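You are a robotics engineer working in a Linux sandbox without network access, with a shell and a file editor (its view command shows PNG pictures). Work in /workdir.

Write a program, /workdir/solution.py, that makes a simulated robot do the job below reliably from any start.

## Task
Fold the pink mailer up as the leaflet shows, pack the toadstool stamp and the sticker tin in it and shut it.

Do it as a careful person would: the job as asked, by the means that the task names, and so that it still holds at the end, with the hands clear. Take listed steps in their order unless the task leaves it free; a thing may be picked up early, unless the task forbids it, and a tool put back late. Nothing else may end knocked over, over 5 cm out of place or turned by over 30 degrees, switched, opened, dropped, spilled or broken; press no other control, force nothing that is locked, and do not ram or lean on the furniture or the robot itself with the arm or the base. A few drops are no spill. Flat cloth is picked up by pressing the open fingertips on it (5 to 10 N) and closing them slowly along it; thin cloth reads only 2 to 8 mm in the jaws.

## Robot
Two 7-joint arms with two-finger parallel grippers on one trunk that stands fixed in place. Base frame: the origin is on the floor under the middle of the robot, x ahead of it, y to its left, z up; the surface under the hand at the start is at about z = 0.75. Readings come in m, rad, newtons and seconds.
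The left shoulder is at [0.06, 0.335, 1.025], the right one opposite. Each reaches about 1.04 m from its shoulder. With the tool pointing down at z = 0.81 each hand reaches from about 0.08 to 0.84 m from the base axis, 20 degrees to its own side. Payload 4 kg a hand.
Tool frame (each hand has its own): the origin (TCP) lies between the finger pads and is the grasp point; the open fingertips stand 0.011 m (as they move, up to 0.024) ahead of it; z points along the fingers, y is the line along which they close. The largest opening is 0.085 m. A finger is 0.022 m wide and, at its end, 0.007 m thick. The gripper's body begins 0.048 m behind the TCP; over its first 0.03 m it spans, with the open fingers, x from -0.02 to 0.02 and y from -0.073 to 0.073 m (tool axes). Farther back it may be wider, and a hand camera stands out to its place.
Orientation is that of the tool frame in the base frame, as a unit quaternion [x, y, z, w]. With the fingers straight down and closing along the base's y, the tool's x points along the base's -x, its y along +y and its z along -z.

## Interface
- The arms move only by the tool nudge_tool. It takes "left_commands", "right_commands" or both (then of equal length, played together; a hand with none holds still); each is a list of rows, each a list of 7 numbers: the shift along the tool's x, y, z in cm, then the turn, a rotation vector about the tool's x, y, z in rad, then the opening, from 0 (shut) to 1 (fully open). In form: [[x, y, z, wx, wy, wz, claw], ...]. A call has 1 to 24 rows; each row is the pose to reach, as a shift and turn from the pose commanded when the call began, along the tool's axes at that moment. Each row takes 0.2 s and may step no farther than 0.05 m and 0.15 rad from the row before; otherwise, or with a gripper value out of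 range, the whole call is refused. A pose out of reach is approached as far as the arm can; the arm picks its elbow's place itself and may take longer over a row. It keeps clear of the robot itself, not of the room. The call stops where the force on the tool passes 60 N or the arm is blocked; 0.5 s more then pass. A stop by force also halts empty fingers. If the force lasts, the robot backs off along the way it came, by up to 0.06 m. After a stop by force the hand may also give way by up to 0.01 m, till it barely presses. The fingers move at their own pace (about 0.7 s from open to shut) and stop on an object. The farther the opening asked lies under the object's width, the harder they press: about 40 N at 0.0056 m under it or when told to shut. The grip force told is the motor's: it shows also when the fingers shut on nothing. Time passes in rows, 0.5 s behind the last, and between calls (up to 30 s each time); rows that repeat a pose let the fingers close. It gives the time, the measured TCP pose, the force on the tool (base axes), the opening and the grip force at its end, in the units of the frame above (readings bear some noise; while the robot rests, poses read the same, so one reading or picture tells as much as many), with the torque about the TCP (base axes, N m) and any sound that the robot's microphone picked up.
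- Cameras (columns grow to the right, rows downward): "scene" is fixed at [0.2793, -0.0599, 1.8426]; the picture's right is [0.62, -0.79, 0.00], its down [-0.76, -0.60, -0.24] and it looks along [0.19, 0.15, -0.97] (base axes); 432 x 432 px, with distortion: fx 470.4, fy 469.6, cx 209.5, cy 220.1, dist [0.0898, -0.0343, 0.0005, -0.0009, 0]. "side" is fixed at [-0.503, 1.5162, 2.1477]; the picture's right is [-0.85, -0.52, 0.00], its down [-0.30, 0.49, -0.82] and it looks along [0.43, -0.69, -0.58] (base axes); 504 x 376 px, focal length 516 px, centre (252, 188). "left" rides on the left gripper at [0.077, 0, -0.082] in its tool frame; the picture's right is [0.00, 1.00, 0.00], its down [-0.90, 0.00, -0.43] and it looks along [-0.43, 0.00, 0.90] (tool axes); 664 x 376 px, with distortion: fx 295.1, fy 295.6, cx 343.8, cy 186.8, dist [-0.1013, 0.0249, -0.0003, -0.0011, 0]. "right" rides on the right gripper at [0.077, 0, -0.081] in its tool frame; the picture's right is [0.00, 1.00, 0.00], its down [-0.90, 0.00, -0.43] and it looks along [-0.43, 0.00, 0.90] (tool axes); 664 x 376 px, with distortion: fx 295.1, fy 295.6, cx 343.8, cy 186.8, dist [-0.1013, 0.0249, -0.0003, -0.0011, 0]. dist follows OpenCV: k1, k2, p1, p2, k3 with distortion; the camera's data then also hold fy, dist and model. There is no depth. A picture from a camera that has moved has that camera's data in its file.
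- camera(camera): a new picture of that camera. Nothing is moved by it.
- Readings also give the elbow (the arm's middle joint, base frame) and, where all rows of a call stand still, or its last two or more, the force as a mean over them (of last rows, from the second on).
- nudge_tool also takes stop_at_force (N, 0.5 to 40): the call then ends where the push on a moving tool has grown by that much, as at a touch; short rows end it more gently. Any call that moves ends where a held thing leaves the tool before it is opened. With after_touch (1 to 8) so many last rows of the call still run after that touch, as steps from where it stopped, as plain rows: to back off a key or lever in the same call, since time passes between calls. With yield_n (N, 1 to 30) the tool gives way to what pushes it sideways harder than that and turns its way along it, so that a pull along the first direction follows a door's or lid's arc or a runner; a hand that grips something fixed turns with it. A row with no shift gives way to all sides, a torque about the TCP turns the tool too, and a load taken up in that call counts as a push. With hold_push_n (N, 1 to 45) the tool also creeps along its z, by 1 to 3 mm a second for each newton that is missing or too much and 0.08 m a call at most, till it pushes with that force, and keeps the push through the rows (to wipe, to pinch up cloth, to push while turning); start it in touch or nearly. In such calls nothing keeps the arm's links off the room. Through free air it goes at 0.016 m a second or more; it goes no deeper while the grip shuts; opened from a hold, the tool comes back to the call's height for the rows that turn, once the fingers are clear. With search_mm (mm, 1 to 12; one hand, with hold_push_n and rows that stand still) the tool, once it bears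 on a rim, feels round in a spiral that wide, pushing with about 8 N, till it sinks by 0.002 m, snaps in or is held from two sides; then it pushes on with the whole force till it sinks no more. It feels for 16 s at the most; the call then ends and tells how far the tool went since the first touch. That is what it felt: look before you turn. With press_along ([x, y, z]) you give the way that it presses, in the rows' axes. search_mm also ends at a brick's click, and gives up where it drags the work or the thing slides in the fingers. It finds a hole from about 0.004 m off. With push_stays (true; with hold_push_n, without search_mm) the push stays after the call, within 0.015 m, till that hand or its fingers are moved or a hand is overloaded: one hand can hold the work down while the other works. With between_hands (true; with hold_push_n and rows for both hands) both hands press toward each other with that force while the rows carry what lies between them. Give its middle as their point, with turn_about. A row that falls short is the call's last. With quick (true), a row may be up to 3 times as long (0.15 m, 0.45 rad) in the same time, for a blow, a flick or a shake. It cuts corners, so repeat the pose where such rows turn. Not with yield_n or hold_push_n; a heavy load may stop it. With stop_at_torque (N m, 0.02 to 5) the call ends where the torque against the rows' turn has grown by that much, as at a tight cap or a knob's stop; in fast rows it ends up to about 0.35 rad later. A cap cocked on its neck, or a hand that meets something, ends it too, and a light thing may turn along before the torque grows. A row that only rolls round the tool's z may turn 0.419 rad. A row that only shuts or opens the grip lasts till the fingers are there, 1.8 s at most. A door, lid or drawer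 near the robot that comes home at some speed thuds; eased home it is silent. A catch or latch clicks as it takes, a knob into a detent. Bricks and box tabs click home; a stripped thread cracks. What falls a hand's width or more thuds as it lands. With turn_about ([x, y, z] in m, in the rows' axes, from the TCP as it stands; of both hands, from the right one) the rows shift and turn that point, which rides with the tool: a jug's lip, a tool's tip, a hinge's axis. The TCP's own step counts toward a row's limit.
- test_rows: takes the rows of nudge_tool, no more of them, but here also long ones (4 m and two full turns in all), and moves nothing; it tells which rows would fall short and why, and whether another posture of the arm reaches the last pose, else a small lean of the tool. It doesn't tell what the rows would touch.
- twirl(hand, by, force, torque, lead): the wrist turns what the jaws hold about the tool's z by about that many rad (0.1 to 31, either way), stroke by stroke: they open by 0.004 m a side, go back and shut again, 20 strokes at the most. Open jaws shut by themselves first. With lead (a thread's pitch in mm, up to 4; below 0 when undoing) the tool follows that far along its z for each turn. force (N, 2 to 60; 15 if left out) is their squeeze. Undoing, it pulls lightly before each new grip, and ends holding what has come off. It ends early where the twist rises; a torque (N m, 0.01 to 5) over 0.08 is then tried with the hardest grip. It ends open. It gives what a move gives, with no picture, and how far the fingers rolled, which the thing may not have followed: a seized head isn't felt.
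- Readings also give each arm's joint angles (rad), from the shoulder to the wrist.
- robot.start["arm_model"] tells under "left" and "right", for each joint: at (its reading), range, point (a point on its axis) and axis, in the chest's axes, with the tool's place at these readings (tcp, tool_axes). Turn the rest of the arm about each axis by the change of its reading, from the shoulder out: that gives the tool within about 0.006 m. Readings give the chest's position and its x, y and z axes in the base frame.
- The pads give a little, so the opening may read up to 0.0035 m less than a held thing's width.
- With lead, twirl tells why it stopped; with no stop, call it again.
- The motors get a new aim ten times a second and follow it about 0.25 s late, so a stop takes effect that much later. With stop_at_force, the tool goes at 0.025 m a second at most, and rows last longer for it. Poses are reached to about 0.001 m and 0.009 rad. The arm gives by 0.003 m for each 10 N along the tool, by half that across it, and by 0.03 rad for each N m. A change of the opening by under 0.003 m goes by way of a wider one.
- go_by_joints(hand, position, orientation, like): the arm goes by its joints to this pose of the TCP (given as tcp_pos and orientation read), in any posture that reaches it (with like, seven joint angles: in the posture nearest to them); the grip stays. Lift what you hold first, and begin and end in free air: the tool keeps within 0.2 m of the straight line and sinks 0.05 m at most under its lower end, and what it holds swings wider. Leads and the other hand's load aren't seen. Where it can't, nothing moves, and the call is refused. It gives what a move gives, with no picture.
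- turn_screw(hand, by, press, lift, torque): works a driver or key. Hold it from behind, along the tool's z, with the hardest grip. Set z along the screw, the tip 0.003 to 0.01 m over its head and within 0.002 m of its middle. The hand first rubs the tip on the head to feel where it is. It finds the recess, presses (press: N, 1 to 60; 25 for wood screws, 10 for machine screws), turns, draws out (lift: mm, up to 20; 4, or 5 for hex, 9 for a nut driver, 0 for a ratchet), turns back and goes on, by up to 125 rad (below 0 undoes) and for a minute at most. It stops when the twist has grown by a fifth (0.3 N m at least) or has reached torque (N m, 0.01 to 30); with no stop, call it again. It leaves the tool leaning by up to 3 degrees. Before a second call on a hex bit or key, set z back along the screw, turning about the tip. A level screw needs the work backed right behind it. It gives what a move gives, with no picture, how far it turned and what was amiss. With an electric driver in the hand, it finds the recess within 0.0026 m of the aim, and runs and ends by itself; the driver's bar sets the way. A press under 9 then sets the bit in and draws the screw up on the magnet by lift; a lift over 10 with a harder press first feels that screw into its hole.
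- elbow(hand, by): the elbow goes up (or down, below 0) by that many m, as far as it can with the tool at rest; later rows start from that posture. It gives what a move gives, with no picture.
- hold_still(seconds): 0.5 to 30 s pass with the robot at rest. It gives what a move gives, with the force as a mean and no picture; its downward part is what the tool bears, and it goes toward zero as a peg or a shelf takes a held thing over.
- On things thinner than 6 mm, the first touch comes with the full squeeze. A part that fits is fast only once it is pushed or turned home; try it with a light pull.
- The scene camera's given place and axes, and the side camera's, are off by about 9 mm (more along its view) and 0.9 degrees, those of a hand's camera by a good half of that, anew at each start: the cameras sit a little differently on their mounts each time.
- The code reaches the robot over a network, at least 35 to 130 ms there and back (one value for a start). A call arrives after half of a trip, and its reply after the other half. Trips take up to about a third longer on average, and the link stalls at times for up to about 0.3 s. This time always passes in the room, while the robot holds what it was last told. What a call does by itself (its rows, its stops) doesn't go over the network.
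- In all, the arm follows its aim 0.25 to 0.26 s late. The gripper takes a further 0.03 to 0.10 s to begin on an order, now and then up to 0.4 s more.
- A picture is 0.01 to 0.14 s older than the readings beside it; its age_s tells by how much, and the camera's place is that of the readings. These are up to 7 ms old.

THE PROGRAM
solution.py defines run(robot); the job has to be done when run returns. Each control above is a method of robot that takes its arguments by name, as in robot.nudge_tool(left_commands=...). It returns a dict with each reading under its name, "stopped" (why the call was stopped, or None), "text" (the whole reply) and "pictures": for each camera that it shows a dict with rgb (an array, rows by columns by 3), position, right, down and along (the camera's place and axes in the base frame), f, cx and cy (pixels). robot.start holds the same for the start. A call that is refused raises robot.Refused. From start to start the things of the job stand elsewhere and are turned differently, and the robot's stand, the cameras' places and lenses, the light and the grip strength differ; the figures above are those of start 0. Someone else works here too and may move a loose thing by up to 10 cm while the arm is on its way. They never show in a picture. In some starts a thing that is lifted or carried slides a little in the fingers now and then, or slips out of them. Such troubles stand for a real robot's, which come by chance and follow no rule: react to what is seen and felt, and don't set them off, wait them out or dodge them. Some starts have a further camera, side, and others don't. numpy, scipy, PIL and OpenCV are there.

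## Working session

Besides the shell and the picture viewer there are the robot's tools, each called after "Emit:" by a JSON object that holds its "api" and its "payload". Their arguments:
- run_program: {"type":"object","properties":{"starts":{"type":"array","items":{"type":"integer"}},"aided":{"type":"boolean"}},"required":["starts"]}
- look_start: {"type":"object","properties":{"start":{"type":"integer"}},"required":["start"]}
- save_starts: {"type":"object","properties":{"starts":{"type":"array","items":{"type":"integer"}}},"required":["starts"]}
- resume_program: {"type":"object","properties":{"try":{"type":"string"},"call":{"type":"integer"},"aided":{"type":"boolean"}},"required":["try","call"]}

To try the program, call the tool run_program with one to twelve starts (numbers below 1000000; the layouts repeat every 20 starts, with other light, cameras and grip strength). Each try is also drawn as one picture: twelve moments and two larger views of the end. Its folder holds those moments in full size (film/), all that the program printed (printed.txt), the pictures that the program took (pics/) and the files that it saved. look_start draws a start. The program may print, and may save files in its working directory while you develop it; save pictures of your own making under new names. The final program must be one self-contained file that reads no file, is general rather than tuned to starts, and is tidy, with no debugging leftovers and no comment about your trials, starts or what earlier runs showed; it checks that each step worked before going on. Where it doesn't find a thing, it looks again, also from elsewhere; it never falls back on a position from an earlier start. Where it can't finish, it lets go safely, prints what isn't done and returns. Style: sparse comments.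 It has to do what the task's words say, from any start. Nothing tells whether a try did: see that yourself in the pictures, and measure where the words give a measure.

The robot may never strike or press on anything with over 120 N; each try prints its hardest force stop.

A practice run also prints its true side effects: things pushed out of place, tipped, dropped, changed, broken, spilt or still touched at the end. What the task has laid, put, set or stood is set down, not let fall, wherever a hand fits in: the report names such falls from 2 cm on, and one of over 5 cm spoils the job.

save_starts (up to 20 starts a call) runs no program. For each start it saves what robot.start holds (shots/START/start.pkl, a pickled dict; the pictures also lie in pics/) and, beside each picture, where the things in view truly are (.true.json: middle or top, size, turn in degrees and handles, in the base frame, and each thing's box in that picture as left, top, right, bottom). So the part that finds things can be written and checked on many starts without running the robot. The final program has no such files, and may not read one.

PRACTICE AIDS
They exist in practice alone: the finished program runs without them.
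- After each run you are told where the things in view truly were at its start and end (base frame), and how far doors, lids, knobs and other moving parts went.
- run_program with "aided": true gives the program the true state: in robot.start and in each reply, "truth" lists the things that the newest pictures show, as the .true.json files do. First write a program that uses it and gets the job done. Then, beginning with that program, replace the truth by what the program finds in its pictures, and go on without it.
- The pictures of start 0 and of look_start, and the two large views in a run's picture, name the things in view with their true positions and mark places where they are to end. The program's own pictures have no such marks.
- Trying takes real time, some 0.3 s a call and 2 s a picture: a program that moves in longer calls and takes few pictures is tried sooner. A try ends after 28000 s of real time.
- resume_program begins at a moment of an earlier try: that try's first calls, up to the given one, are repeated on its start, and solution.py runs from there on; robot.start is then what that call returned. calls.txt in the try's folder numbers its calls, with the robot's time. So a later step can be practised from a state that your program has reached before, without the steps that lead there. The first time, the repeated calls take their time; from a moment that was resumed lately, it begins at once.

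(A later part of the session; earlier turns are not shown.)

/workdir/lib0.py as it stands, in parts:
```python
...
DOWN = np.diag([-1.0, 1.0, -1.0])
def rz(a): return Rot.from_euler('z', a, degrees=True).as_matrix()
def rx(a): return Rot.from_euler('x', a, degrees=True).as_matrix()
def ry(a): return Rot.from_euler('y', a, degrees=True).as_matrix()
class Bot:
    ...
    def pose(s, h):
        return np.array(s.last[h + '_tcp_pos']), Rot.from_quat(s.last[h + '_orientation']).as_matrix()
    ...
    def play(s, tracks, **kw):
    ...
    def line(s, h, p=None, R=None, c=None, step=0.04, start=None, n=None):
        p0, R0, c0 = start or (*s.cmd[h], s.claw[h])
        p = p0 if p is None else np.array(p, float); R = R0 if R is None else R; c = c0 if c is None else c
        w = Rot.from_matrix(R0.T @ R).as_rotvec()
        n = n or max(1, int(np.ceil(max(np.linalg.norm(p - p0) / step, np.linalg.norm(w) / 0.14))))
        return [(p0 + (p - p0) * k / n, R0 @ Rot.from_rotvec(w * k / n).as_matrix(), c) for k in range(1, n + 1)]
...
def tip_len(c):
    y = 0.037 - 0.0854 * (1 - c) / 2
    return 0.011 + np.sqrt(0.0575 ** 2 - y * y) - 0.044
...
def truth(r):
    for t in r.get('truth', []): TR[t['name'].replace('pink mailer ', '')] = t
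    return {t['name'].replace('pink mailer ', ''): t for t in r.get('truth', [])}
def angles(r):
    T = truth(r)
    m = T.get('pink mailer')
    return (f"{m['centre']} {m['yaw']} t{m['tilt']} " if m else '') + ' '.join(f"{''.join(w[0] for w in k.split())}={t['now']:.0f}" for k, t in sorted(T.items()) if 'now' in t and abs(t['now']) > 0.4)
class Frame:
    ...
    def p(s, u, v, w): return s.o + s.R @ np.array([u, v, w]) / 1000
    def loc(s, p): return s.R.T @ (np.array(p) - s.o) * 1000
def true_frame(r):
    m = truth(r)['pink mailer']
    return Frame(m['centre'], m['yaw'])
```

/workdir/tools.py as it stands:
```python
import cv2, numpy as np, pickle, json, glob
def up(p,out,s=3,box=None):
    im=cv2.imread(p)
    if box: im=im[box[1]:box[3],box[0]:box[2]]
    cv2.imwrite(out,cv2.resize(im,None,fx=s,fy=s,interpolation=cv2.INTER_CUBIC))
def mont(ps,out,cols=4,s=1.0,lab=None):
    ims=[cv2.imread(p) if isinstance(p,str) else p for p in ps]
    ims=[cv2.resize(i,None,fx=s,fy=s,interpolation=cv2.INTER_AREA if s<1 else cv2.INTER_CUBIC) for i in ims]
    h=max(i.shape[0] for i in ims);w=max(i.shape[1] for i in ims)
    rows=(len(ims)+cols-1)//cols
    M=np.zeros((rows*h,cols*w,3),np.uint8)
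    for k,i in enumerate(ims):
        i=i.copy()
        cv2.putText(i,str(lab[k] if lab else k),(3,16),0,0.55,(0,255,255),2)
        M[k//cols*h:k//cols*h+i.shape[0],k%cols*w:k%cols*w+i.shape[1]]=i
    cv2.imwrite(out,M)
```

```bash
cd /workdir; cat > exp.py <<'E'
def run(robot):
    b = Bot(robot); F = true_frame(robot.start)
    def tcp(q, R, c=0): return F.p(*q) - R[:, 2] * tip_len(c)
    h = 'left'; C = 0.6; Y = 0.0854 * C / 2 + 0.0035; L = tip_len(C)
    A = np.array([-0.011, -Y, L]); B = np.array([-0.011, Y, L])
    def rep(tag):
        r = b.last; p, R = b.pose(h)
        f = (F.R.T @ r.get(h + '_mean force', r[h + '_force']))
        a = np.radians(truth(r)['front wall']['now'])
        print(tag, 'A', F.loc(p + R @ A).round(1), 'B', F.loc(p + R @ B).round(1), 'F', f.round(1), 'T %.1f' % (-f[2] * np.cos(a) - f[1] * np.sin(a)), angles(r))
    def go(pt, q, yaw=0, roll=0, tilt=0, n=2, hold=3):
        R = F.R @ rx(tilt) @ rz(yaw) @ ry(roll) @ rz(90) @ DOWN
        t = b.line(h, F.p(*q) - R @ pt, R, C, n=n); b.play({h: t + [t[-1]] * hold})
    Rr = F.R @ ry(40) @ DOWN
    Rl = F.R @ rz(90) @ DOWN
    b.play({'right': b.line('right', tcp((25, 25, 30), Rr), Rr, 0), 'left': b.line('left', tcp((0, -130, 60), Rl), Rl, C)})
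    b.go('right', tcp((25, 25, 9), Rr))
    b.go('right', tcp((25, 25, -5), Rr))
    robot.camera(camera='scene')
    go(A, (29, -116, -0.5), 4, n=4); rep('low')
    go(A, (29, -107, -0.3), 4, n=4); rep('in')
    go(A, (29, -106.5, 8), 4, -7.5, n=6); rep('roll')
    go(B, (-29, -106.5, 0.3), -4, -7.5, n=6); rep('yaw')
    for a, th, m, d in ((9, 5, 6, 5), (12, 14, 6, 4), (16, 24, 6, 3), (20, 30, 6, 2), (25, 35, 8, 2), (30, 35, 10, 1), (0, 0, 0, 0), (40, 35, 12, 1), (50, 35, 12, 1), (60, 30, 12, 1), (0, 0, 0, 0)):
        if a == 0:
            go(B, (-29, -125, 14), 0, 0, 30, n=6); rep('off'); continue
        t = np.radians(a); s = np.radians(th)
        e = np.array([-53.6 - 58.5 * np.cos(t) - 1.5 * np.sin(t), 1.5 + 58.5 * np.sin(t) - 1.5 * np.cos(t)])
        e = e + m * np.array([np.sin(s), -np.cos(s)]) + d * np.array([np.cos(s), np.sin(s)])
        go(B, (-29, *e), -3 if a < 15 else 0, -5 if a < 10 else 0, th, n=4); rep(a)
    robot.camera(camera='left')
E
cat lib0.py exp.py > solution.py
```

```text
(no output)
```

Emit:
{"api": "run_program", "payload": {"starts": [5], "aided": true}}

```text
start 5: the program ran to its end; ended at 38 s after 20 calls; force stops 0; side effects: mailer is still touched; picture: runs/011_start5/film.png
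truly, at the start (base frame, m): pink mailer middle [0.426, -0.031, 0.751], turned -92.0 degrees; toadstool stamp middle [0.508, 0.376, 0.759], turned -102.0 degrees; pink mailer inside top [0.43, -0.031, 0.753], turned -92.0 degrees; sticker tin middle [0.428, -0.413, 0.758], turned -43.0 degrees; pink mailer right inner wall middle [0.419, -0.214, 0.751], turned to 0.0 degrees (shut 90.0, open 0.0); pink mailer left inner wall middle [0.433, 0.152, 0.751], turned to 0.0 degrees (shut 90.0, open 0.0); pink mailer left back ear middle [0.512, 0.074, 0.751], turned to 0.0 degrees (shut 90.0, open 0.0); pink mailer left wall top middle [0.432, 0.12, 0.751], turned to 0.0 degrees (shut 90.0, open 0.0); pink mailer right wall top middle [0.42, -0.182, 0.751], turned to 0.0 degrees (shut 90.0, open 0.0); pink mailer left outer wall middle [0.431, 0.087, 0.751], turned to -0.0 degrees (shut 90.0, open 0.0); pink mailer right back ear middle [0.503, -0.142, 0.751], turned to 0.0 degrees (shut 90.0, open 0.0); pink mailer left lid wing middle [0.595, 0.061, 0.751], turned to 0.0 degrees (shut 90.0, open 0.0); pink mailer right outer wall middle [0.421, -0.149, 0.751], turned to -0.0 degrees (shut 90.0, open 0.0); pink mailer right lid wing middle [0.587, -0.136, 0.751], turned to 0.0 degrees (shut 90.0, open 0.0); pink mailer right front ear middle [0.34, -0.136, 0.751], turned to -0.0 degrees (shut 90.0, open 0.0); pink mailer left front ear middle [0.349, 0.081, 0.751], turned to -0.0 degrees (shut 90.0, open 0.0)
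truly, at the end (base frame, m): pink mailer middle [0.428, -0.03, 0.751], turned -93.0 degrees; toadstool stamp middle [0.508, 0.376, 0.759], turned -102.0 degrees; pink mailer inside top [0.432, -0.03, 0.753], turned -93.0 degrees; sticker tin middle [0.428, -0.413, 0.758], turned -43.0 degrees; pink mailer front wall middle [0.345, -0.026, 0.756], turned to 9.0 degrees (shut 90.0, open 0.0); pink mailer back wall middle [0.511, -0.034, 0.751], turned to 0.0 degrees (shut 90.0, open 0.0); pink mailer right outer wall middle [0.422, -0.148, 0.752], turned to 0.1 degrees (shut 90.0, open 0.0); pink mailer right back ear middle [0.504, -0.142, 0.752], turned to 0.1 degrees (shut 90.0, open 0.0); pink mailer right wall top middle [0.421, -0.181, 0.752], turned to -0.0 degrees (shut 90.0, open 0.0); pink mailer right front ear middle [0.342, -0.135, 0.756], turned to 0.0 degrees (shut 90.0, open 0.0); pink mailer left front ear middle [0.351, 0.082, 0.756], turned to -0.0 degrees (shut 90.0, open 0.0); pink mailer right inner wall middle [0.419, -0.213, 0.752], turned to -0.0 degrees (shut 90.0, open 0.0); pink mailer lid middle [0.592, -0.037, 0.752], turned to -0.0 degrees (shut 90.0, open 0.0); pink mailer right lid wing middle [0.588, -0.136, 0.752], turned to -0.0 degrees (shut 90.0, open 0.0); pink mailer left back ear middle [0.514, 0.075, 0.752], turned to 0.0 degrees (shut 90.0, open 0.0); pink mailer left outer wall middle [0.433, 0.088, 0.752], turned to 0.1 degrees (shut 90.0, open 0.0)
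truly, parts that move: pink mailer right inner wall turns from 90 (shut) to 0 (open) degrees: 0 at the start, 0 to 0 on the way, -0 at the end; pink mailer left inner wall turns from 90 (shut) to 0 (open) degrees: 0 at the start, 0 to 0 on the way, 0 at the end; pink mailer left back ear turns from 90 (shut) to 0 (open) degrees: 0 at the start, 0 to 0 on the way, 0 at the end; pink mailer left wall top turns from 90 (shut) to 0 (open) degrees: 0 at the start, 0 to 0 on the way, 0 at the end; pink mailer right wall top turns from 90 (shut) to 0 (open) degrees: 0 at the start, 0 to 0 on the way, -0 at the end; pink mailer left outer wall turns from 90 (shut) to 0 (open) degrees: -0 at the start, -0 to 0.1 on the way, 0.1 at the end; pink mailer right back ear turns from 90 (shut) to 0 (open) degrees: 0 at the start, 0 to 0.1 on the way, 0.1 at the end; pink mailer left lid wing turns from 90 (shut) to 0 (open) degrees: 0 at the start, 0 to 0 on the way, 0 at the end
low A [  29.6 -115.4    0.6] B [ -28.5 -119.2    0.7] F [ 0.   0.2 -0.2] T 0.2 [0.426, -0.031, 0.751] -92.0 t0 
in A [  29.4 -112.4   -0.3] B [ -28.8 -116.1   -0.1] F [-0.3 -7.6  2. ] T -2.0 [0.426, -0.031, 0.751] -92.0 t0 
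roll A [  29.2 -111.6    7.2] B [ -28.4 -115.1   -0.1] F [ 0.3 -5.9  0. ] T 0.7 [0.426, -0.031, 0.751] -92.0 t0 fw=7
yaw A [  28.4 -114.4    7.4] B [ -29.3 -110.8   -0.1] F [ 0.4 -7.6  1.4] T -0.6 [0.427, -0.03, 0.751] -92.0 t0 fw=6
9 A [  28.6 -113.1    7. ] B [ -29.3 -109.8    2. ] F [-0.7 -5.7 -1.9] T 2.7 [0.427, -0.03, 0.751] -93.0 t0 fw=8
12 A [  28.3 -111.1    5.1] B [ -29.9 -108.3    5.8] F [-0.7 -3.6 -1.9] T 2.5 [0.427, -0.03, 0.751] -93.0 t0 fw=11
16 A [  28.7 -107.1   11. ] B [ -29.6 -107.    11.3] F [-1.4 -3.8 -3. ] T 3.9 [0.427, -0.03, 0.751] -93.0 t0 fw=16
20 A [  29.4 -105.2   15.4] B [ -28.9 -105.1   15.6] F [-1.4 -5.2 -2.7] T 4.3 [0.427, -0.03, 0.751] -93.0 t0 fw=20
25 A [  29.7 -103.3   18.7] B [ -28.5 -103.    18.9] F [-0.5 -5.  -2.1] T 3.9 [0.427, -0.03, 0.751] -93.0 t0 fw=23
30 A [  29.8 -102.3   20.9] B [ -28.5 -102.1   21.1] F [-1.1 -6.3 -1.5] T 4.0 [0.428, -0.03, 0.751] -93.0 t0 fw=26
off A [  29.5 -126.    13.6] B [ -28.8 -126.    13.8] F [ 0.1 -0.2  0.2] T -0.1 [0.428, -0.03, 0.751] -93.0 t0 fw=9
40 A [ 28.6 -92.3  28.8] B [-29.6 -92.4  28.8] F [ 0.1 -0.  -0.1] T 0.1 [0.428, -0.03, 0.751] -93.0 t0 fw=9
50 A [ 29.1 -85.1  36.3] B [-29.1 -85.2  36.3] F [0.1 0.2 0.1] T -0.1 [0.428, -0.03, 0.751] -93.0 t0 fw=9
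60 A [ 29.5 -77.   41.7] B [-28.7 -76.9  41.8] F [ 0.1  0.1 -0. ] T 0.0 [0.428, -0.03, 0.751] -93.0 t0 fw=9
off A [  29.5 -124.7   14.2] B [ -28.8 -124.6   14.3] F [-0.  -0.2 -0.2] T 0.3 [0.428, -0.03, 0.751] -93.0 t0 fw=9
```

```bash
cd /workdir; cat > dev.py <<'E'


# ---- development harness ----
import pickle, os, traceback
class Rec:
    def __init__(s, robot):
        s.r = robot; s.Refused = robot.Refused; s.log = []; s.old = []; s.start = robot.start
        if REPLAY:
            d = pickle.load(open(f'/workdir/runs/{REPLAY[0]}/log.pkl', 'rb'))
            s.start = d['start']; s.old = d['log'][:REPLAY[1]]
    def __getattr__(s, name):
        def call(**kw):
            i = len(s.log)
            if i < len(s.old):
                n, k, r = s.old[i]
                if n != name: raise RuntimeError(f'replay mismatch at {i + 1}: {n} vs {name}')
                if i == len(s.old) - 1: MUTE[0] = False
            else:
                try: r = getattr(s.r, name)(**kw)
                except s.Refused as e: r = 'refused: ' + str(e)
            s.log.append((name, kw, r))
            if isinstance(r, str): raise s.Refused(r)
            return r
        return call
MUTE = [bool(REPLAY)]
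_print = print
def print(*a, **k):
    if not MUTE[0]: _print(f'[{len(_REC.log)}]', *a, **k)
_run = run
def run(robot):
    global _REC
    _REC = Rec(robot)
    try: _run(_REC)
    except Exception: _print(traceback.format_exc()[-1200:])
    finally: pickle.dump({'start': _REC.start, 'log': _REC.log}, open('log.pkl', 'wb'))
E
cat > mk.sh <<'E'
#!/bin/bash
# usage: mk.sh "files" [try call]
cd /workdir
if [ -n "$2" ]; then R="REPLAY = ('$2', $3)"; else R="REPLAY = None"; fi
( cat $1; echo; echo "$R"; cat dev.py ) > solution.py
python3 -m py_compile solution.py
E
chmod +x mk.sh
python3 - <<'E'
s=open('exp.py').read()
s=s.replace("(25, 25, ","(25, 44, ")
i=s.index("    for a, th, m, d in")
s=s[:i]+'''    for a, th, m, d in ((9, 5, 6, 5), (12, 14, 6, 4), (16, 24, 6, 3), (20, 30, 6, 2), (25, 35, 8, 2), (30, 35, 10, 2), (45, 35, 10, 2)):
        t = np.radians(a); s = np.radians(th)
        e = np.array([-53.6 - 58.5 * np.cos(t) - 1.5 * np.sin(t), 1.5 + 58.5 * np.sin(t) - 1.5 * np.cos(t)])
        e = e + m * np.array([np.sin(s), -np.cos(s)]) + d * np.array([np.cos(s), np.sin(s)])
        go(B, (-29, *e), -3 if a < 15 else 0, -5 if a < 10 else 0, th, n=4, hold=0 if a < 30 else 3)
    rep(45)
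    def arc(a0, a1):
        tr = []
        for a in np.linspace(a0, a1, max(2, int(abs(a1 - a0) / 5))):
            t = np.radians(a); R = F.R @ rx(45) @ rz(90) @ DOWN
            r = 48 if a < 90 else 48 + (a - 90) * 0.1
            tr.append((F.p(0, -53.6 - r * np.cos(t) - 1.5 * np.sin(t), 1.5 + r * np.sin(t) - 1.5 * np.cos(t)) - R @ ((A + B) / 2), R, C))
        tr = b.line(h, *tr[0]) + tr
        b.play({h: tr + [tr[-1]] * 3})
    cur = 45
    for a in (65, 90, 110, 125, 140):
        arc(cur, a); rep(a)
        arc(a, a - 12); rep('  -12')
        cur = a - 12
        if a > 80:
            arc(a - 12, a - 45); rep('  off'); cur = a - 45
    robot.hold_still(seconds=20); b.go(h); rep('later')
    robot.camera(camera='left')
'''
open('exp.py','w').write(s)
E
./mk.sh "lib0.py exp.py"
```

```text
(no output)
```

Emit:
{"api": "run_program", "payload": {"starts": [5], "aided": true}}

```text
start 5: the program ran to its end; ended at 85 s after 32 calls; force stops 0; side effects: mailer is still touched; mailer front is still touched; picture: runs/012_start5/film.png
truly, at the start (base frame, m): pink mailer middle [0.426, -0.031, 0.751], turned -92.0 degrees; toadstool stamp middle [0.508, 0.376, 0.759], turned -102.0 degrees; pink mailer inside top [0.43, -0.031, 0.753], turned -92.0 degrees; sticker tin middle [0.428, -0.413, 0.758], turned -43.0 degrees; pink mailer right inner wall middle [0.419, -0.214, 0.751], turned to 0.0 degrees (shut 90.0, open 0.0); pink mailer left inner wall middle [0.433, 0.152, 0.751], turned to 0.0 degrees (shut 90.0, open 0.0); pink mailer left back ear middle [0.512, 0.074, 0.751], turned to 0.0 degrees (shut 90.0, open 0.0); pink mailer left wall top middle [0.432, 0.12, 0.751], turned to 0.0 degrees (shut 90.0, open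 0.0); pink mailer right wall top middle [0.42, -0.182, 0.751], turned to 0.0 degrees (shut 90.0, open 0.0); pink mailer left outer wall middle [0.431, 0.087, 0.751], turned to -0.0 degrees (shut 90.0, open 0.0); pink mailer right back ear middle [0.503, -0.142, 0.751], turned to 0.0 degrees (shut 90.0, open 0.0); pink mailer left lid wing middle [0.595, 0.061, 0.751], turned to 0.0 degrees (shut 90.0, open 0.0); pink mailer right outer wall middle [0.421, -0.149, 0.751], turned to -0.0 degrees (shut 90.0, open 0.0); pink mailer right lid wing middle [0.587, -0.136, 0.751], turned to 0.0 degrees (shut 90.0, open 0.0); pink mailer right front ear middle [0.34, -0.136, 0.751], turned to -0.0 degrees (shut 90.0, open 0.0); pink mailer left front ear middle [0.349, 0.081, 0.751], turned to -0.0 degrees (shut 90.0, open 0.0)
truly, at the end (base frame, m): pink mailer middle [0.429, -0.029, 0.751], turned -93.0 degrees; toadstool stamp middle [0.508, 0.376, 0.759], turned -102.0 degrees; pink mailer inside top [0.433, -0.03, 0.753], turned -93.0 degrees; sticker tin middle [0.428, -0.413, 0.758], turned -43.0 degrees; pink mailer front wall middle [0.376, -0.027, 0.781], turned to 91.2 degrees (shut 90.0, open 0.0); pink mailer back wall middle [0.512, -0.033, 0.752], turned to 0.3 degrees (shut 90.0, open 0.0); pink mailer right back ear middle [0.506, -0.142, 0.752], turned to 0.1 degrees (shut 90.0, open 0.0); pink mailer right outer wall middle [0.424, -0.147, 0.752], turned to 0.2 degrees (shut 90.0, open 0.0); pink mailer right front ear middle [0.371, -0.135, 0.78], turned to -1.4 degrees (shut 90.0, open 0.0); pink mailer left front ear middle [0.381, 0.081, 0.78], turned to -1.4 degrees (shut 90.0, open 0.0); pink mailer right wall top middle [0.422, -0.18, 0.752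], turned to -0.0 degrees (shut 90.0, open 0.0); pink mailer lid middle [0.594, -0.037, 0.752], turned to -0.1 degrees (shut 90.0, open 0.0); pink mailer right lid wing middle [0.589, -0.136, 0.752], turned to -0.0 degrees (shut 90.0, open 0.0); pink mailer right inner wall middle [0.421, -0.212, 0.752], turned to -0.0 degrees (shut 90.0, open 0.0); pink mailer left outer wall middle [0.435, 0.088, 0.752], turned to 0.1 degrees (shut 90.0, open 0.0); pink mailer left back ear middle [0.516, 0.075, 0.752], turned to 0.0 degrees (shut 90.0, open 0.0)
truly, parts that move: pink mailer right inner wall turns from 90 (shut) to 0 (open) degrees: 0 at the start, 0 to 0 on the way, -0 at the end; pink mailer left inner wall turns from 90 (shut) to 0 (open) degrees: 0 at the start, 0 to 0 on the way, 0 at the end; pink mailer left back ear turns from 90 (shut) to 0 (open) degrees: 0 at the start, 0 to 0 on the way, 0 at the end; pink mailer left wall top turns from 90 (shut) to 0 (open) degrees: 0 at the start, 0 to 0 on the way, 0 at the end; pink mailer right wall top turns from 90 (shut) to 0 (open) degrees: 0 at the start, 0 to 0 on the way, -0 at the end; pink mailer left outer wall turns from 90 (shut) to 0 (open) degrees: -0 at the start, -0 to 0.4 on the way, 0.1 at the end; pink mailer right back ear turns from 90 (shut) to 0 (open) degrees: 0 at the start, 0 to 0.1 on the way, 0.1 at the end; pink mailer left lid wing turns from 90 (shut) to 0 (open) degrees: 0 at the start, 0 to 0 on the way, 0 at the end
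[5] low A [  29.6 -116.     1. ] B [ -28.5 -119.9    0.8] F [ 0.1  0.1 -0.2] T 0.2 [0.426, -0.031, 0.751] -92.0 t0 
[6] in A [  29.5 -112.2    0.1] B [ -28.7 -115.5   -0.1] F [-1.1 -8.2  2. ] T -2.0 [0.426, -0.031, 0.751] -92.0 t0 
[7] roll A [  29.4 -111.5    7.3] B [ -28.2 -115.3   -0.1] F [ 0.3 -6.3  0.2] T 0.5 [0.426, -0.031, 0.752] -92.0 t0 fw=7
[8] yaw A [  28.2 -114.     7. ] B [ -29.5 -110.3   -0.3] F [-0.4 -7.5  1. ] T -0.2 [0.427, -0.03, 0.751] -93.0 t0 fw=6
[15] 45 A [ 30.7 -92.3  35. ] B [-27.6 -91.8  34.9] F [ 0.3 -4.3 -1.2] T 3.7 [0.428, -0.03, 0.752] -93.0 t1 bw=1 fw=40 row=1
[16] 65 A [ 29.9 -77.2  44.9] B [-28.3 -76.8  44.8] F [ 0.  -4.2 -1. ] T 4.1 [0.429, -0.03, 0.752] -93.0 t0 bw=1 fw=59 row=1
[17]   -12 A [ 29.8 -84.6  39.2] B [-28.5 -84.2  39.3] F [ 0.7 -1.6 -2. ] T 2.5 [0.429, -0.03, 0.752] -93.0 t0 bw=0 fw=50 row=1
[18] 90 A [ 30.  -56.5  50.6] B [-28.2 -56.5  50.4] F [-0.3 -3.4  1. ] T 3.3 [0.429, -0.03, 0.751] -93.0 t0 fw=85 row=1
[19]   -12 A [ 29.9 -66.3  48.3] B [-28.4 -66.2  48.1] F [-0.2 -2.5  1.2] T 2.1 [0.429, -0.03, 0.751] -93.0 t0 fw=74 row=1
[20]   off A [ 30.5 -88.6  34. ] B [-27.8 -88.8  33.9] F [ 0.4 -0.1 -0.2] T 0.2 [0.429, -0.03, 0.751] -93.0 t0 fw=43 row=1
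[21] 110 A [ 30.5 -39.3  49.1] B [-27.8 -39.1  48.9] F [ 0.4 -2.8  0.5] T 2.8 [0.429, -0.03, 0.751] -93.0 t0 fw=105 row=1
[22]   -12 A [ 29.7 -49.2  50.4] B [-28.6 -49.2  50.2] F [ 1.1 -1.9  1. ] T 2.0 [0.429, -0.03, 0.751] -93.0 t0 fw=93 row=1
[23]   off A [ 29.  -76.4  44.1] B [-29.3 -76.4  44. ] F [ 0.2 -0.1 -0.5] T 0.3 [0.429, -0.03, 0.751] -93.0 t0 fw=61 row=1
[24] 125 A [ 29.8 -27.4  44.9] B [-28.4 -27.2  44.8] F [ 0.7 -3.   0.2] T 2.7 [0.429, -0.03, 0.751] -93.0 t0 fw=120 row=1
[25]   -12 A [ 29.5 -37.3  49.1] B [-28.8 -37.1  49. ] F [ 0.8 -2.5  0.2] T 2.4 [0.429, -0.03, 0.751] -93.0 t0 fw=107 row=1
[26]   off A [ 29.3 -64.3  48.4] B [-29.  -64.3  48.4] F [ 0.1 -0.9 -0.3] T 0.9 [0.429, -0.03, 0.751] -93.0 t0 fw=75 row=1
[27] 140 A [ 30.2 -16.1  37.8] B [-28.  -15.7  37.5] F [ 0.1 -5.   1.9] T 4.9 [0.429, -0.03, 0.751] -93.0 t0 fw=135 lfe=-1 rfe=-1
[28]   -12 A [ 29.2 -23.2  44. ] B [-29.  -23.2  43.8] F [-0.1 -1.   2. ] T 2.0 [0.429, -0.03, 0.751] -93.0 t0 fw=124 lfe=-1 rfe=-1
[29]   off A [ 29.6 -50.9  49.9] B [-28.6 -50.9  49.8] F [-0.4 -1.4 -0.1] T 1.4 [0.429, -0.03, 0.751] -93.0 t0 fw=91 lfe=-1 rfe=-1
[31] later A [ 29.7 -50.9  49.9] B [-28.5 -50.9  49.9] F [-0.2 -0.7 -0.1] T 0.7 [0.429, -0.029, 0.751] -93.0 t0 fw=91 lfe=-1 rfe=-1
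```

```bash
cd /workdir; ls runs/012_start5; python3 - <<'E'
s=open('exp.py').read()
i=s.index("    cur = 45")
s=s[:i]+'''    cur = 45
    for a, back in ((65, 20), (95, 25), (115, 35), (135, 45), (155, 55)):
        arc(cur, a); rep(a)
        arc(a, a - 25); rep('  -25')
        arc(a - 25, back); rep('  off'); cur = back
    robot.hold_still(seconds=20); b.go(h); rep('later')
    robot.camera(camera='left')
'''
s=s.replace("r = 48 if a < 90 else 48 + (a - 90) * 0.1","r = 48 if a < 90 else 48 + min(a - 90, 50) * 0.1")
open('exp.py','w').write(s)
E
./mk.sh "lib0.py exp.py" 012_start5 15
```

```text
calls.txt
film
film.png
log.pkl
pics
printed.txt
solution.py
```

Emit:
{"api": "resume_program", "payload": {"try": "012_start5", "call": 15, "aided": true}}

```text
start 5: the program ran to its end; ended at 102 s after 19 calls; force stops 0; side effects: mailer is still touched; picture: runs/013_start5/film.png
truly, at the start (base frame, m): pink mailer middle [0.426, -0.031, 0.751], turned -92.0 degrees; toadstool stamp middle [0.508, 0.376, 0.759], turned -102.0 degrees; pink mailer inside top [0.43, -0.031, 0.753], turned -92.0 degrees; sticker tin middle [0.428, -0.413, 0.758], turned -43.0 degrees; pink mailer right inner wall middle [0.419, -0.214, 0.751], turned to 0.0 degrees (shut 90.0, open 0.0); pink mailer left inner wall middle [0.433, 0.152, 0.751], turned to 0.0 degrees (shut 90.0, open 0.0); pink mailer left back ear middle [0.512, 0.074, 0.751], turned to 0.0 degrees (shut 90.0, open 0.0); pink mailer left wall top middle [0.432, 0.12, 0.751], turned to 0.0 degrees (shut 90.0, open 0.0); pink mailer right wall top middle [0.42, -0.182, 0.751], turned to 0.0 degrees (shut 90.0, open 0.0); pink mailer left outer wall middle [0.431, 0.087, 0.751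], turned to -0.0 degrees (shut 90.0, open 0.0); pink mailer right back ear middle [0.503, -0.142, 0.751], turned to 0.0 degrees (shut 90.0, open 0.0); pink mailer left lid wing middle [0.595, 0.061, 0.751], turned to 0.0 degrees (shut 90.0, open 0.0); pink mailer right outer wall middle [0.421, -0.149, 0.751], turned to -0.0 degrees (shut 90.0, open 0.0); pink mailer right lid wing middle [0.587, -0.136, 0.751], turned to 0.0 degrees (shut 90.0, open 0.0); pink mailer right front ear middle [0.34, -0.136, 0.751], turned to -0.0 degrees (shut 90.0, open 0.0); pink mailer left front ear middle [0.349, 0.081, 0.751], turned to -0.0 degrees (shut 90.0, open 0.0)
truly, at the end (base frame, m): pink mailer middle [0.432, -0.029, 0.751], turned -93.0 degrees; toadstool stamp middle [0.508, 0.376, 0.759], turned -102.0 degrees; pink mailer inside top [0.436, -0.029, 0.753], turned -93.0 degrees; sticker tin middle [0.428, -0.413, 0.758], turned -43.0 degrees; pink mailer front wall middle [0.376, -0.026, 0.781], turned to 84.1 degrees (shut 90.0, open 0.0); pink mailer back wall middle [0.516, -0.032, 0.752], turned to 0.0 degrees (shut 90.0, open 0.0); pink mailer right back ear middle [0.509, -0.141, 0.752], turned to 0.1 degrees (shut 90.0, open 0.0); pink mailer right outer wall middle [0.427, -0.147, 0.752], turned to 0.1 degrees (shut 90.0, open 0.0); pink mailer right front ear middle [0.366, -0.134, 0.779], turned to -13.5 degrees (shut 90.0, open 0.0); pink mailer right wall top middle [0.426, -0.179, 0.752], turned to -0.0 degrees (shut 90.0, open 0.0); pink mailer left front ear middle [0.375, 0.082, 0.779], turned to -13.5 degrees (shut 90.0, open 0.0); pink mailer lid middle [0.597, -0.036, 0.752], turned to -0.0 degrees (shut 90.0, open 0.0); pink mailer right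 lid wing middle [0.593, -0.135, 0.752], turned to 0.0 degrees (shut 90.0, open 0.0); pink mailer right inner wall middle [0.424, -0.212, 0.752], turned to -0.0 degrees (shut 90.0, open 0.0); pink mailer left back ear middle [0.519, 0.076, 0.752], turned to 0.0 degrees (shut 90.0, open 0.0); pink mailer left outer wall middle [0.438, 0.089, 0.752], turned to 0.0 degrees (shut 90.0, open 0.0)
truly, parts that move: pink mailer right inner wall turns from 90 (shut) to 0 (open) degrees: 0 at the start, 0 to 0 on the way, -0 at the end; pink mailer left inner wall turns from 90 (shut) to 0 (open) degrees: 0 at the start, 0 to 0 on the way, 0 at the end; pink mailer left back ear turns from 90 (shut) to 0 (open) degrees: 0 at the start, 0 to 0 on the way, 0 at the end; pink mailer left wall top turns from 90 (shut) to 0 (open) degrees: 0 at the start, 0 to 0 on the way, 0 at the end; pink mailer right wall top turns from 90 (shut) to 0 (open) degrees: 0 at the start, 0 to 0 on the way, -0 at the end; pink mailer left outer wall turns from 90 (shut) to 0 (open) degrees: -0 at the start, -0 to 0.4 on the way, 0 at the end; pink mailer right back ear turns from 90 (shut) to 0 (open) degrees: 0 at the start, 0 to 0.1 on the way, 0.1 at the end; pink mailer left lid wing turns from 90 (shut) to 0 (open) degrees: 0 at the start, 0 to 0 on the way, 0 at the end
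[15] 45 A [ 30.7 -92.3  35. ] B [-27.6 -91.8  34.9] F [ 0.3 -4.3 -1.2] T 3.7 [0.428, -0.03, 0.752] -93.0 t1 bw=1 fw=40 row=1
[16] 65 A [ 29.7 -77.5  44.9] B [-28.6 -77.3  45. ] F [-0.5 -3.9 -1.3] T 4.0 [0.429, -0.03, 0.752] -93.0 t1 bw=1 fw=59 row=1
[17]   -25 A [ 29.3 -91.9  31.4] B [-29.  -92.   31.5] F [ 0.  -0.6 -1.1] T 1.3 [0.429, -0.03, 0.752] -93.0 t0 fw=39 row=1
[18]   off A [ 29.1 -99.4  16.9] B [-29.1 -99.5  16.8] F [-0.  -0.2 -0.1] T 0.2 [0.429, -0.03, 0.751] -93.0 t0 fw=28 row=1
[19] 95 A [ 30.1 -51.9  50.8] B [-28.1 -51.9  50.8] F [-0.3 -3.5  0.1] T 3.5 [0.429, -0.03, 0.752] -93.0 t0 fw=90 row=1
[20]   -25 A [ 29.7 -72.4  45.7] B [-28.5 -72.4  45.6] F [-0.3 -1.3 -0.2] T 1.3 [0.429, -0.03, 0.751] -93.0 t0 fw=66 row=1
[21]   off A [ 29.5 -98.4  20.6] B [-28.7 -98.5  20.5] F [ 0.1 -0.1 -0.3] T 0.3 [0.429, -0.03, 0.751] -93.0 t0 fw=46 row=1
[22] 115 A [ 29.8 -36.3  48. ] B [-28.4 -36.1  47.9] F [ 0.7 -3.4 -0.4] T 3.1 [0.429, -0.03, 0.752] -93.0 t0 fw=108 row=1
[23]   -25 A [ 29.3 -57.1  49.3] B [-28.9 -57.1  49.2] F [ 0.2 -1.7  0.5] T 1.6 [0.429, -0.03, 0.751] -93.0 t0 fw=84 row=1
[24]   off A [ 29.6 -94.1  27.8] B [-28.7 -94.2  27.7] F [ 0.3  0.2 -0.2] T -0.1 [0.429, -0.03, 0.751] -93.0 t0 fw=56 row=1
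[25] 135 A [ 29.6 -18.6  40.8] B [-28.7 -18.6  40.7] F [-0.3 -2.9  1. ] T 2.8 [0.429, -0.03, 0.751] -93.0 t0 fw=131
[26]   -25 A [ 29.1 -38.8  49.3] B [-29.1 -38.9  49.2] F [-0.7 -1.7  0.8] T 1.9 [0.429, -0.03, 0.751] -93.0 t0 fw=106
[27]   off A [ 29.3 -88.6  34.7] B [-29.  -88.7  34.6] F [-0.1  0.1  0. ] T -0.1 [0.429, -0.03, 0.751] -93.0 t0 fw=69
[29] 155 A [ 31.5 -10.9  32.2] B [-26.8 -10.8  32. ] F [ -1.1 -10.9  17.1] T 20.3 [0.429, -0.03, 0.751] -93.0 t0 fw=148 lfe=-33 rfe=-33
[30] stopped: stopped in row 6 (left hand): the held thing left the tool; the commanded pose is now the measured one
[30]   -25 A [ 27.4 -14.5  38.3] B [-30.8 -14.5  38. ] F [-0.4 -0.9  1.6] T 1.8 [0.432, -0.029, 0.751] -93.0 t0 fw=134 lfe=-14 rfe=-14
[31]   off A [ 29.5 -81.6  39.2] B [-28.7 -81.7  39.4] F [-0.1 -0.2  0.1] T 0.2 [0.432, -0.029, 0.751] -93.0 t0 fw=84 lfe=-14 rfe=-14
[33] later A [ 29.5 -81.6  39.3] B [-28.7 -81.7  39.5] F [-0.1 -0.  -0.1] T 0.0 [0.432, -0.029, 0.751] -93.0 t0 fw=84 lfe=-14 rfe=-14
```

```bash
cd /workdir
cat > exp.py <<'E'
def run(robot):
    b = Bot(robot); F = true_frame(robot.start)
    b.play({'right': b.line('right', [0.45, -0.45, 1.05]), 'left': b.line('left', [0.45, 0.2, 1.0])})
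    def look(u, v, H, az, pitch=0):
        R = F.R @ rz(az) @ ry(-25.4 + pitch) @ rz(180) @ DOWN
        R = F.R @ rz(az) @ ry(25.4 - pitch) @ DOWN
        cam = F.p(u, v, H)
        b.go('left', cam - R @ np.array([0.077, 0, -0.082]), R, 1)
        b.go('left')
        r = robot.camera(camera='left'); print(r['pictures']['left']['along'], b.last['left_joint angles'], b.last['left_elbow'])
    look(0, 40, 330, 90, 10)
    look(0, 40, 330, 135, 10)
    look(0, 40, 330, 180, 5)
    look(-100, 0, 200, 180, 5)
    look(-100, 120, 200, 180, 5)
    look(0, 0, 200, 180, 5)
    look(0, 170, 200, 180, 5)
    look(130, 0, 200, 180, 5)
    look(0, 40, 330, 225, 10)
    look(0, 80, 330, 270, 15)
    robot.camera(camera='scene')
E
./mk.sh "lib0.py exp.py"
```

```text
(no output)
```

Emit:
{"api": "run_program", "payload": {"starts": [5]}}

```text
start 5: the program ran to its end; ended at 0 s after 0 calls; force stops 0; side effects: none; picture: runs/014_start5/film.png
truly, at the start (base frame, m): pink mailer middle [0.426, -0.031, 0.751], turned -92.0 degrees; toadstool stamp middle [0.508, 0.376, 0.759], turned -102.0 degrees; pink mailer inside top [0.43, -0.031, 0.753], turned -92.0 degrees; sticker tin middle [0.428, -0.413, 0.758], turned -43.0 degrees; pink mailer right inner wall middle [0.419, -0.214, 0.751], turned to 0.0 degrees (shut 90.0, open 0.0); pink mailer left inner wall middle [0.433, 0.152, 0.751], turned to 0.0 degrees (shut 90.0, open 0.0); pink mailer left back ear middle [0.512, 0.074, 0.751], turned to 0.0 degrees (shut 90.0, open 0.0); pink mailer left wall top middle [0.432, 0.12, 0.751], turned to 0.0 degrees (shut 90.0, open 0.0); pink mailer right wall top middle [0.42, -0.182, 0.751], turned to 0.0 degrees (shut 90.0, open 0.0); pink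 mailer left outer wall middle [0.431, 0.087, 0.751], turned to -0.0 degrees (shut 90.0, open 0.0); pink mailer right back ear middle [0.503, -0.142, 0.751], turned to 0.0 degrees (shut 90.0, open 0.0); pink mailer left lid wing middle [0.595, 0.061, 0.751], turned to 0.0 degrees (shut 90.0, open 0.0); pink mailer right outer wall middle [0.421, -0.149, 0.751], turned to -0.0 degrees (shut 90.0, open 0.0); pink mailer right lid wing middle [0.587, -0.136, 0.751], turned to 0.0 degrees (shut 90.0, open 0.0); pink mailer right front ear middle [0.34, -0.136, 0.751], turned to -0.0 degrees (shut 90.0, open 0.0); pink mailer left front ear middle [0.349, 0.081, 0.751], turned to -0.0 degrees (shut 90.0, open 0.0)
truly, at the end (base frame, m): pink mailer middle [0.426, -0.031, 0.751], turned -92.0 degrees; toadstool stamp middle [0.508, 0.376, 0.759], turned -102.0 degrees; pink mailer inside top [0.43, -0.031, 0.753], turned -92.0 degrees; sticker tin middle [0.428, -0.413, 0.758], turned -43.0 degrees; pink mailer right inner wall middle [0.419, -0.214, 0.751], turned to 0.0 degrees (shut 90.0, open 0.0); pink mailer left inner wall middle [0.433, 0.152, 0.751], turned to 0.0 degrees (shut 90.0, open 0.0); pink mailer left back ear middle [0.512, 0.074, 0.751], turned to 0.0 degrees (shut 90.0, open 0.0); pink mailer left wall top middle [0.432, 0.12, 0.751], turned to 0.0 degrees (shut 90.0, open 0.0); pink mailer right wall top middle [0.42, -0.182, 0.751], turned to 0.0 degrees (shut 90.0, open 0.0); pink mailer left outer wall middle [0.431, 0.087, 0.751], turned to -0.0 degrees (shut 90.0, open 0.0); pink mailer right back ear middle [0.503, -0.142, 0.751], turned to 0.0 degrees (shut 90.0, open 0.0); pink mailer left lid wing middle [0.595, 0.061, 0.751], turned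 to 0.0 degrees (shut 90.0, open 0.0); pink mailer right outer wall middle [0.421, -0.149, 0.751], turned to -0.0 degrees (shut 90.0, open 0.0); pink mailer right lid wing middle [0.587, -0.136, 0.751], turned to 0.0 degrees (shut 90.0, open 0.0); pink mailer right front ear middle [0.34, -0.136, 0.751], turned to -0.0 degrees (shut 90.0, open 0.0); pink mailer left front ear middle [0.349, 0.081, 0.751], turned to -0.0 degrees (shut 90.0, open 0.0)
truly, parts that move: pink mailer right inner wall turns from 90 (shut) to 0 (open) degrees: 0 at the start, 0 to 0 on the way, 0 at the end; pink mailer left inner wall turns from 90 (shut) to 0 (open) degrees: 0 at the start, 0 to 0 on the way, 0 at the end; pink mailer left back ear turns from 90 (shut) to 0 (open) degrees: 0 at the start, 0 to 0 on the way, 0 at the end; pink mailer left wall top turns from 90 (shut) to 0 (open) degrees: 0 at the start, 0 to 0 on the way, 0 at the end; pink mailer right wall top turns from 90 (shut) to 0 (open) degrees: 0 at the start, 0 to 0 on the way, 0 at the end; pink mailer left outer wall turns from 90 (shut) to 0 (open) degrees: -0 at the start, -0 to -0 on the way, -0 at the end; pink mailer right back ear turns from 90 (shut) to 0 (open) degrees: 0 at the start, 0 to 0 on the way, 0 at the end; pink mailer left lid wing turns from 90 (shut) to 0 (open) degrees: 0 at the start, 0 to 0 on the way, 0 at the end
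Traceback (most recent call last):
  File "solution.py", line 117, in run
    try: _run(_REC)
         ~~~~^^^^^^
  File "solution.py", line 63, in run
    b = Bot(robot); F = true_frame(robot.start)
                        ~~~~~~~~~~^^^^^^^^^^^^^
  File "solution.py", line 60, in true_frame
    m = truth(r)['pink mailer']
        ~~~~~~~~^^^^^^^^^^^^^^^
KeyError: 'pink mailer'
```

Emit:
{"api": "run_program", "payload": {"starts": [5], "aided": true}}

```text
start 5: the program ran to its end; ended at 29 s after 32 calls; force stops 0; side effects: none; picture: runs/015_start5/film.png
truly, at the start (base frame, m): pink mailer middle [0.426, -0.031, 0.751], turned -92.0 degrees; toadstool stamp middle [0.508, 0.376, 0.759], turned -102.0 degrees; pink mailer inside top [0.43, -0.031, 0.753], turned -92.0 degrees; sticker tin middle [0.428, -0.413, 0.758], turned -43.0 degrees; pink mailer right inner wall middle [0.419, -0.214, 0.751], turned to 0.0 degrees (shut 90.0, open 0.0); pink mailer left inner wall middle [0.433, 0.152, 0.751], turned to 0.0 degrees (shut 90.0, open 0.0); pink mailer left back ear middle [0.512, 0.074, 0.751], turned to 0.0 degrees (shut 90.0, open 0.0); pink mailer left wall top middle [0.432, 0.12, 0.751], turned to 0.0 degrees (shut 90.0, open 0.0); pink mailer right wall top middle [0.42, -0.182, 0.751], turned to 0.0 degrees (shut 90.0, open 0.0); pink mailer left outer wall middle [0.431, 0.087, 0.751], turned to -0.0 degrees (shut 90.0, open 0.0); pink mailer right back ear middle [0.503, -0.142, 0.751], turned to 0.0 degrees (shut 90.0, open 0.0); pink mailer left lid wing middle [0.595, 0.061, 0.751], turned to 0.0 degrees (shut 90.0, open 0.0); pink mailer right outer wall middle [0.421, -0.149, 0.751], turned to -0.0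 degrees (shut 90.0, open 0.0); pink mailer right lid wing middle [0.587, -0.136, 0.751], turned to 0.0 degrees (shut 90.0, open 0.0); pink mailer right front ear middle [0.34, -0.136, 0.751], turned to -0.0 degrees (shut 90.0, open 0.0); pink mailer left front ear middle [0.349, 0.081, 0.751], turned to -0.0 degrees (shut 90.0, open 0.0)
truly, at the end (base frame, m): pink mailer middle [0.426, -0.031, 0.751], turned -92.0 degrees; toadstool stamp middle [0.508, 0.376, 0.759], turned -102.0 degrees; pink mailer inside top [0.43, -0.031, 0.753], turned -92.0 degrees; sticker tin middle [0.428, -0.413, 0.758], turned -43.0 degrees; pink mailer back wall middle [0.509, -0.034, 0.751], turned to -0.0 degrees (shut 90.0, open 0.0); pink mailer front wall middle [0.343, -0.027, 0.751], turned to 0.0 degrees (shut 90.0, open 0.0); pink mailer right outer wall middle [0.421, -0.149, 0.751], turned to -0.0 degrees (shut 90.0, open 0.0); pink mailer left outer wall middle [0.431, 0.087, 0.751], turned to -0.0 degrees (shut 90.0, open 0.0); pink mailer right back ear middle [0.503, -0.142, 0.751], turned to 0.0 degrees (shut 90.0, open 0.0); pink mailer left back ear middle [0.512, 0.074, 0.751], turned to 0.0 degrees (shut 90.0, open 0.0); pink mailer lid middle [0.59, -0.037, 0.751], turned to -0.0 degrees (shut 90.0, open 0.0); pink mailer right front ear middle [0.34, -0.136, 0.751], turned to -0.0 degrees (shut 90.0, open 0.0); pink mailer left front ear middle [0.349, 0.081, 0.751], turned to -0.0 degrees (shut 90.0, open 0.0); pink mailer right wall top middle [0.42, -0.182, 0.751], turned to 0.0 degrees (shut 90.0, open 0.0); pink mailer left wall top middle [0.432, 0.12, 0.751], turned to 0.0 degrees (shut 90.0, open 0.0); pink mailer right lid wing middle [0.587, -0.136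, 0.751], turned to 0.0 degrees (shut 90.0, open 0.0)
truly, parts that move: pink mailer right inner wall turns from 90 (shut) to 0 (open) degrees: 0 at the start, 0 to 0 on the way, 0 at the end; pink mailer left inner wall turns from 90 (shut) to 0 (open) degrees: 0 at the start, 0 to 0 on the way, 0 at the end; pink mailer left back ear turns from 90 (shut) to 0 (open) degrees: 0 at the start, 0 to 0 on the way, 0 at the end; pink mailer left wall top turns from 90 (shut) to 0 (open) degrees: 0 at the start, 0 to 0 on the way, 0 at the end; pink mailer right wall top turns from 90 (shut) to 0 (open) degrees: 0 at the start, 0 to 0 on the way, 0 at the end; pink mailer left outer wall turns from 90 (shut) to 0 (open) degrees: -0 at the start, -0 to -0 on the way, -0 at the end; pink mailer right back ear turns from 90 (shut) to 0 (open) degrees: 0 at the start, 0 to 0 on the way, 0 at the end; pink mailer left lid wing turns from 90 (shut) to 0 (open) degrees: 0 at the start, 0 to 0 on the way, 0 at the end
[4] [ 0.1772 -0.0038 -0.9842] [0.45, 0.995, -0.593, 0.595, 0.309, 1.829, 2.382] [0.3785, 0.184, 1.2567]
[7] [ 0.1295  0.1217 -0.9841] [0.246, 0.747, -0.527, 1.096, 0.087, 1.414, 1.717] [0.338, 0.2651, 1.3348]
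[10] [ 0.0001  0.0886 -0.996 ] [0.188, 0.482, -0.426, 1.576, -0.143, 0.946, 1.126] [0.2529, 0.2993, 1.3982]
[13] [ 0.0009  0.089  -0.996 ] [-0.063, 0.574, -0.476, 1.986, -0.176, 0.532, 1.419] [0.2849, 0.3505, 1.3809]
[16] [ 0.0008  0.089  -0.996 ] [-0.012, 0.745, -0.384, 1.581, -0.129, 0.773, 1.428] [0.342, 0.339, 1.3356]
[19] [ 0.0003  0.0889 -0.996 ] [0.229, 0.616, -0.405, 1.878, -0.166, 0.517, 1.197] [0.297, 0.283, 1.3677]
[22] [ 0.0006  0.0891 -0.996 ] [0.215, 0.876, -0.323, 1.274, -0.11, 0.887, 1.26] [0.376, 0.2668, 1.2915]
[25] [ 0.0002  0.089  -0.996 ] [0.555, 0.719, -0.304, 1.613, -0.119, 0.597, 0.934] [0.2976, 0.1908, 1.344]
[28] [-0.1205  0.1304 -0.9841] [0.735, 0.319, 0.054, 1.733, -0.07, 0.824, 0.173] [0.1605, 0.2472, 1.4248]
[31] [-0.259   0.0114 -0.9658] [1.026, 0.482, 0.311, 1.457, -0.023, 1.086, -0.714] [0.1676, 0.1636, 1.3977]
```

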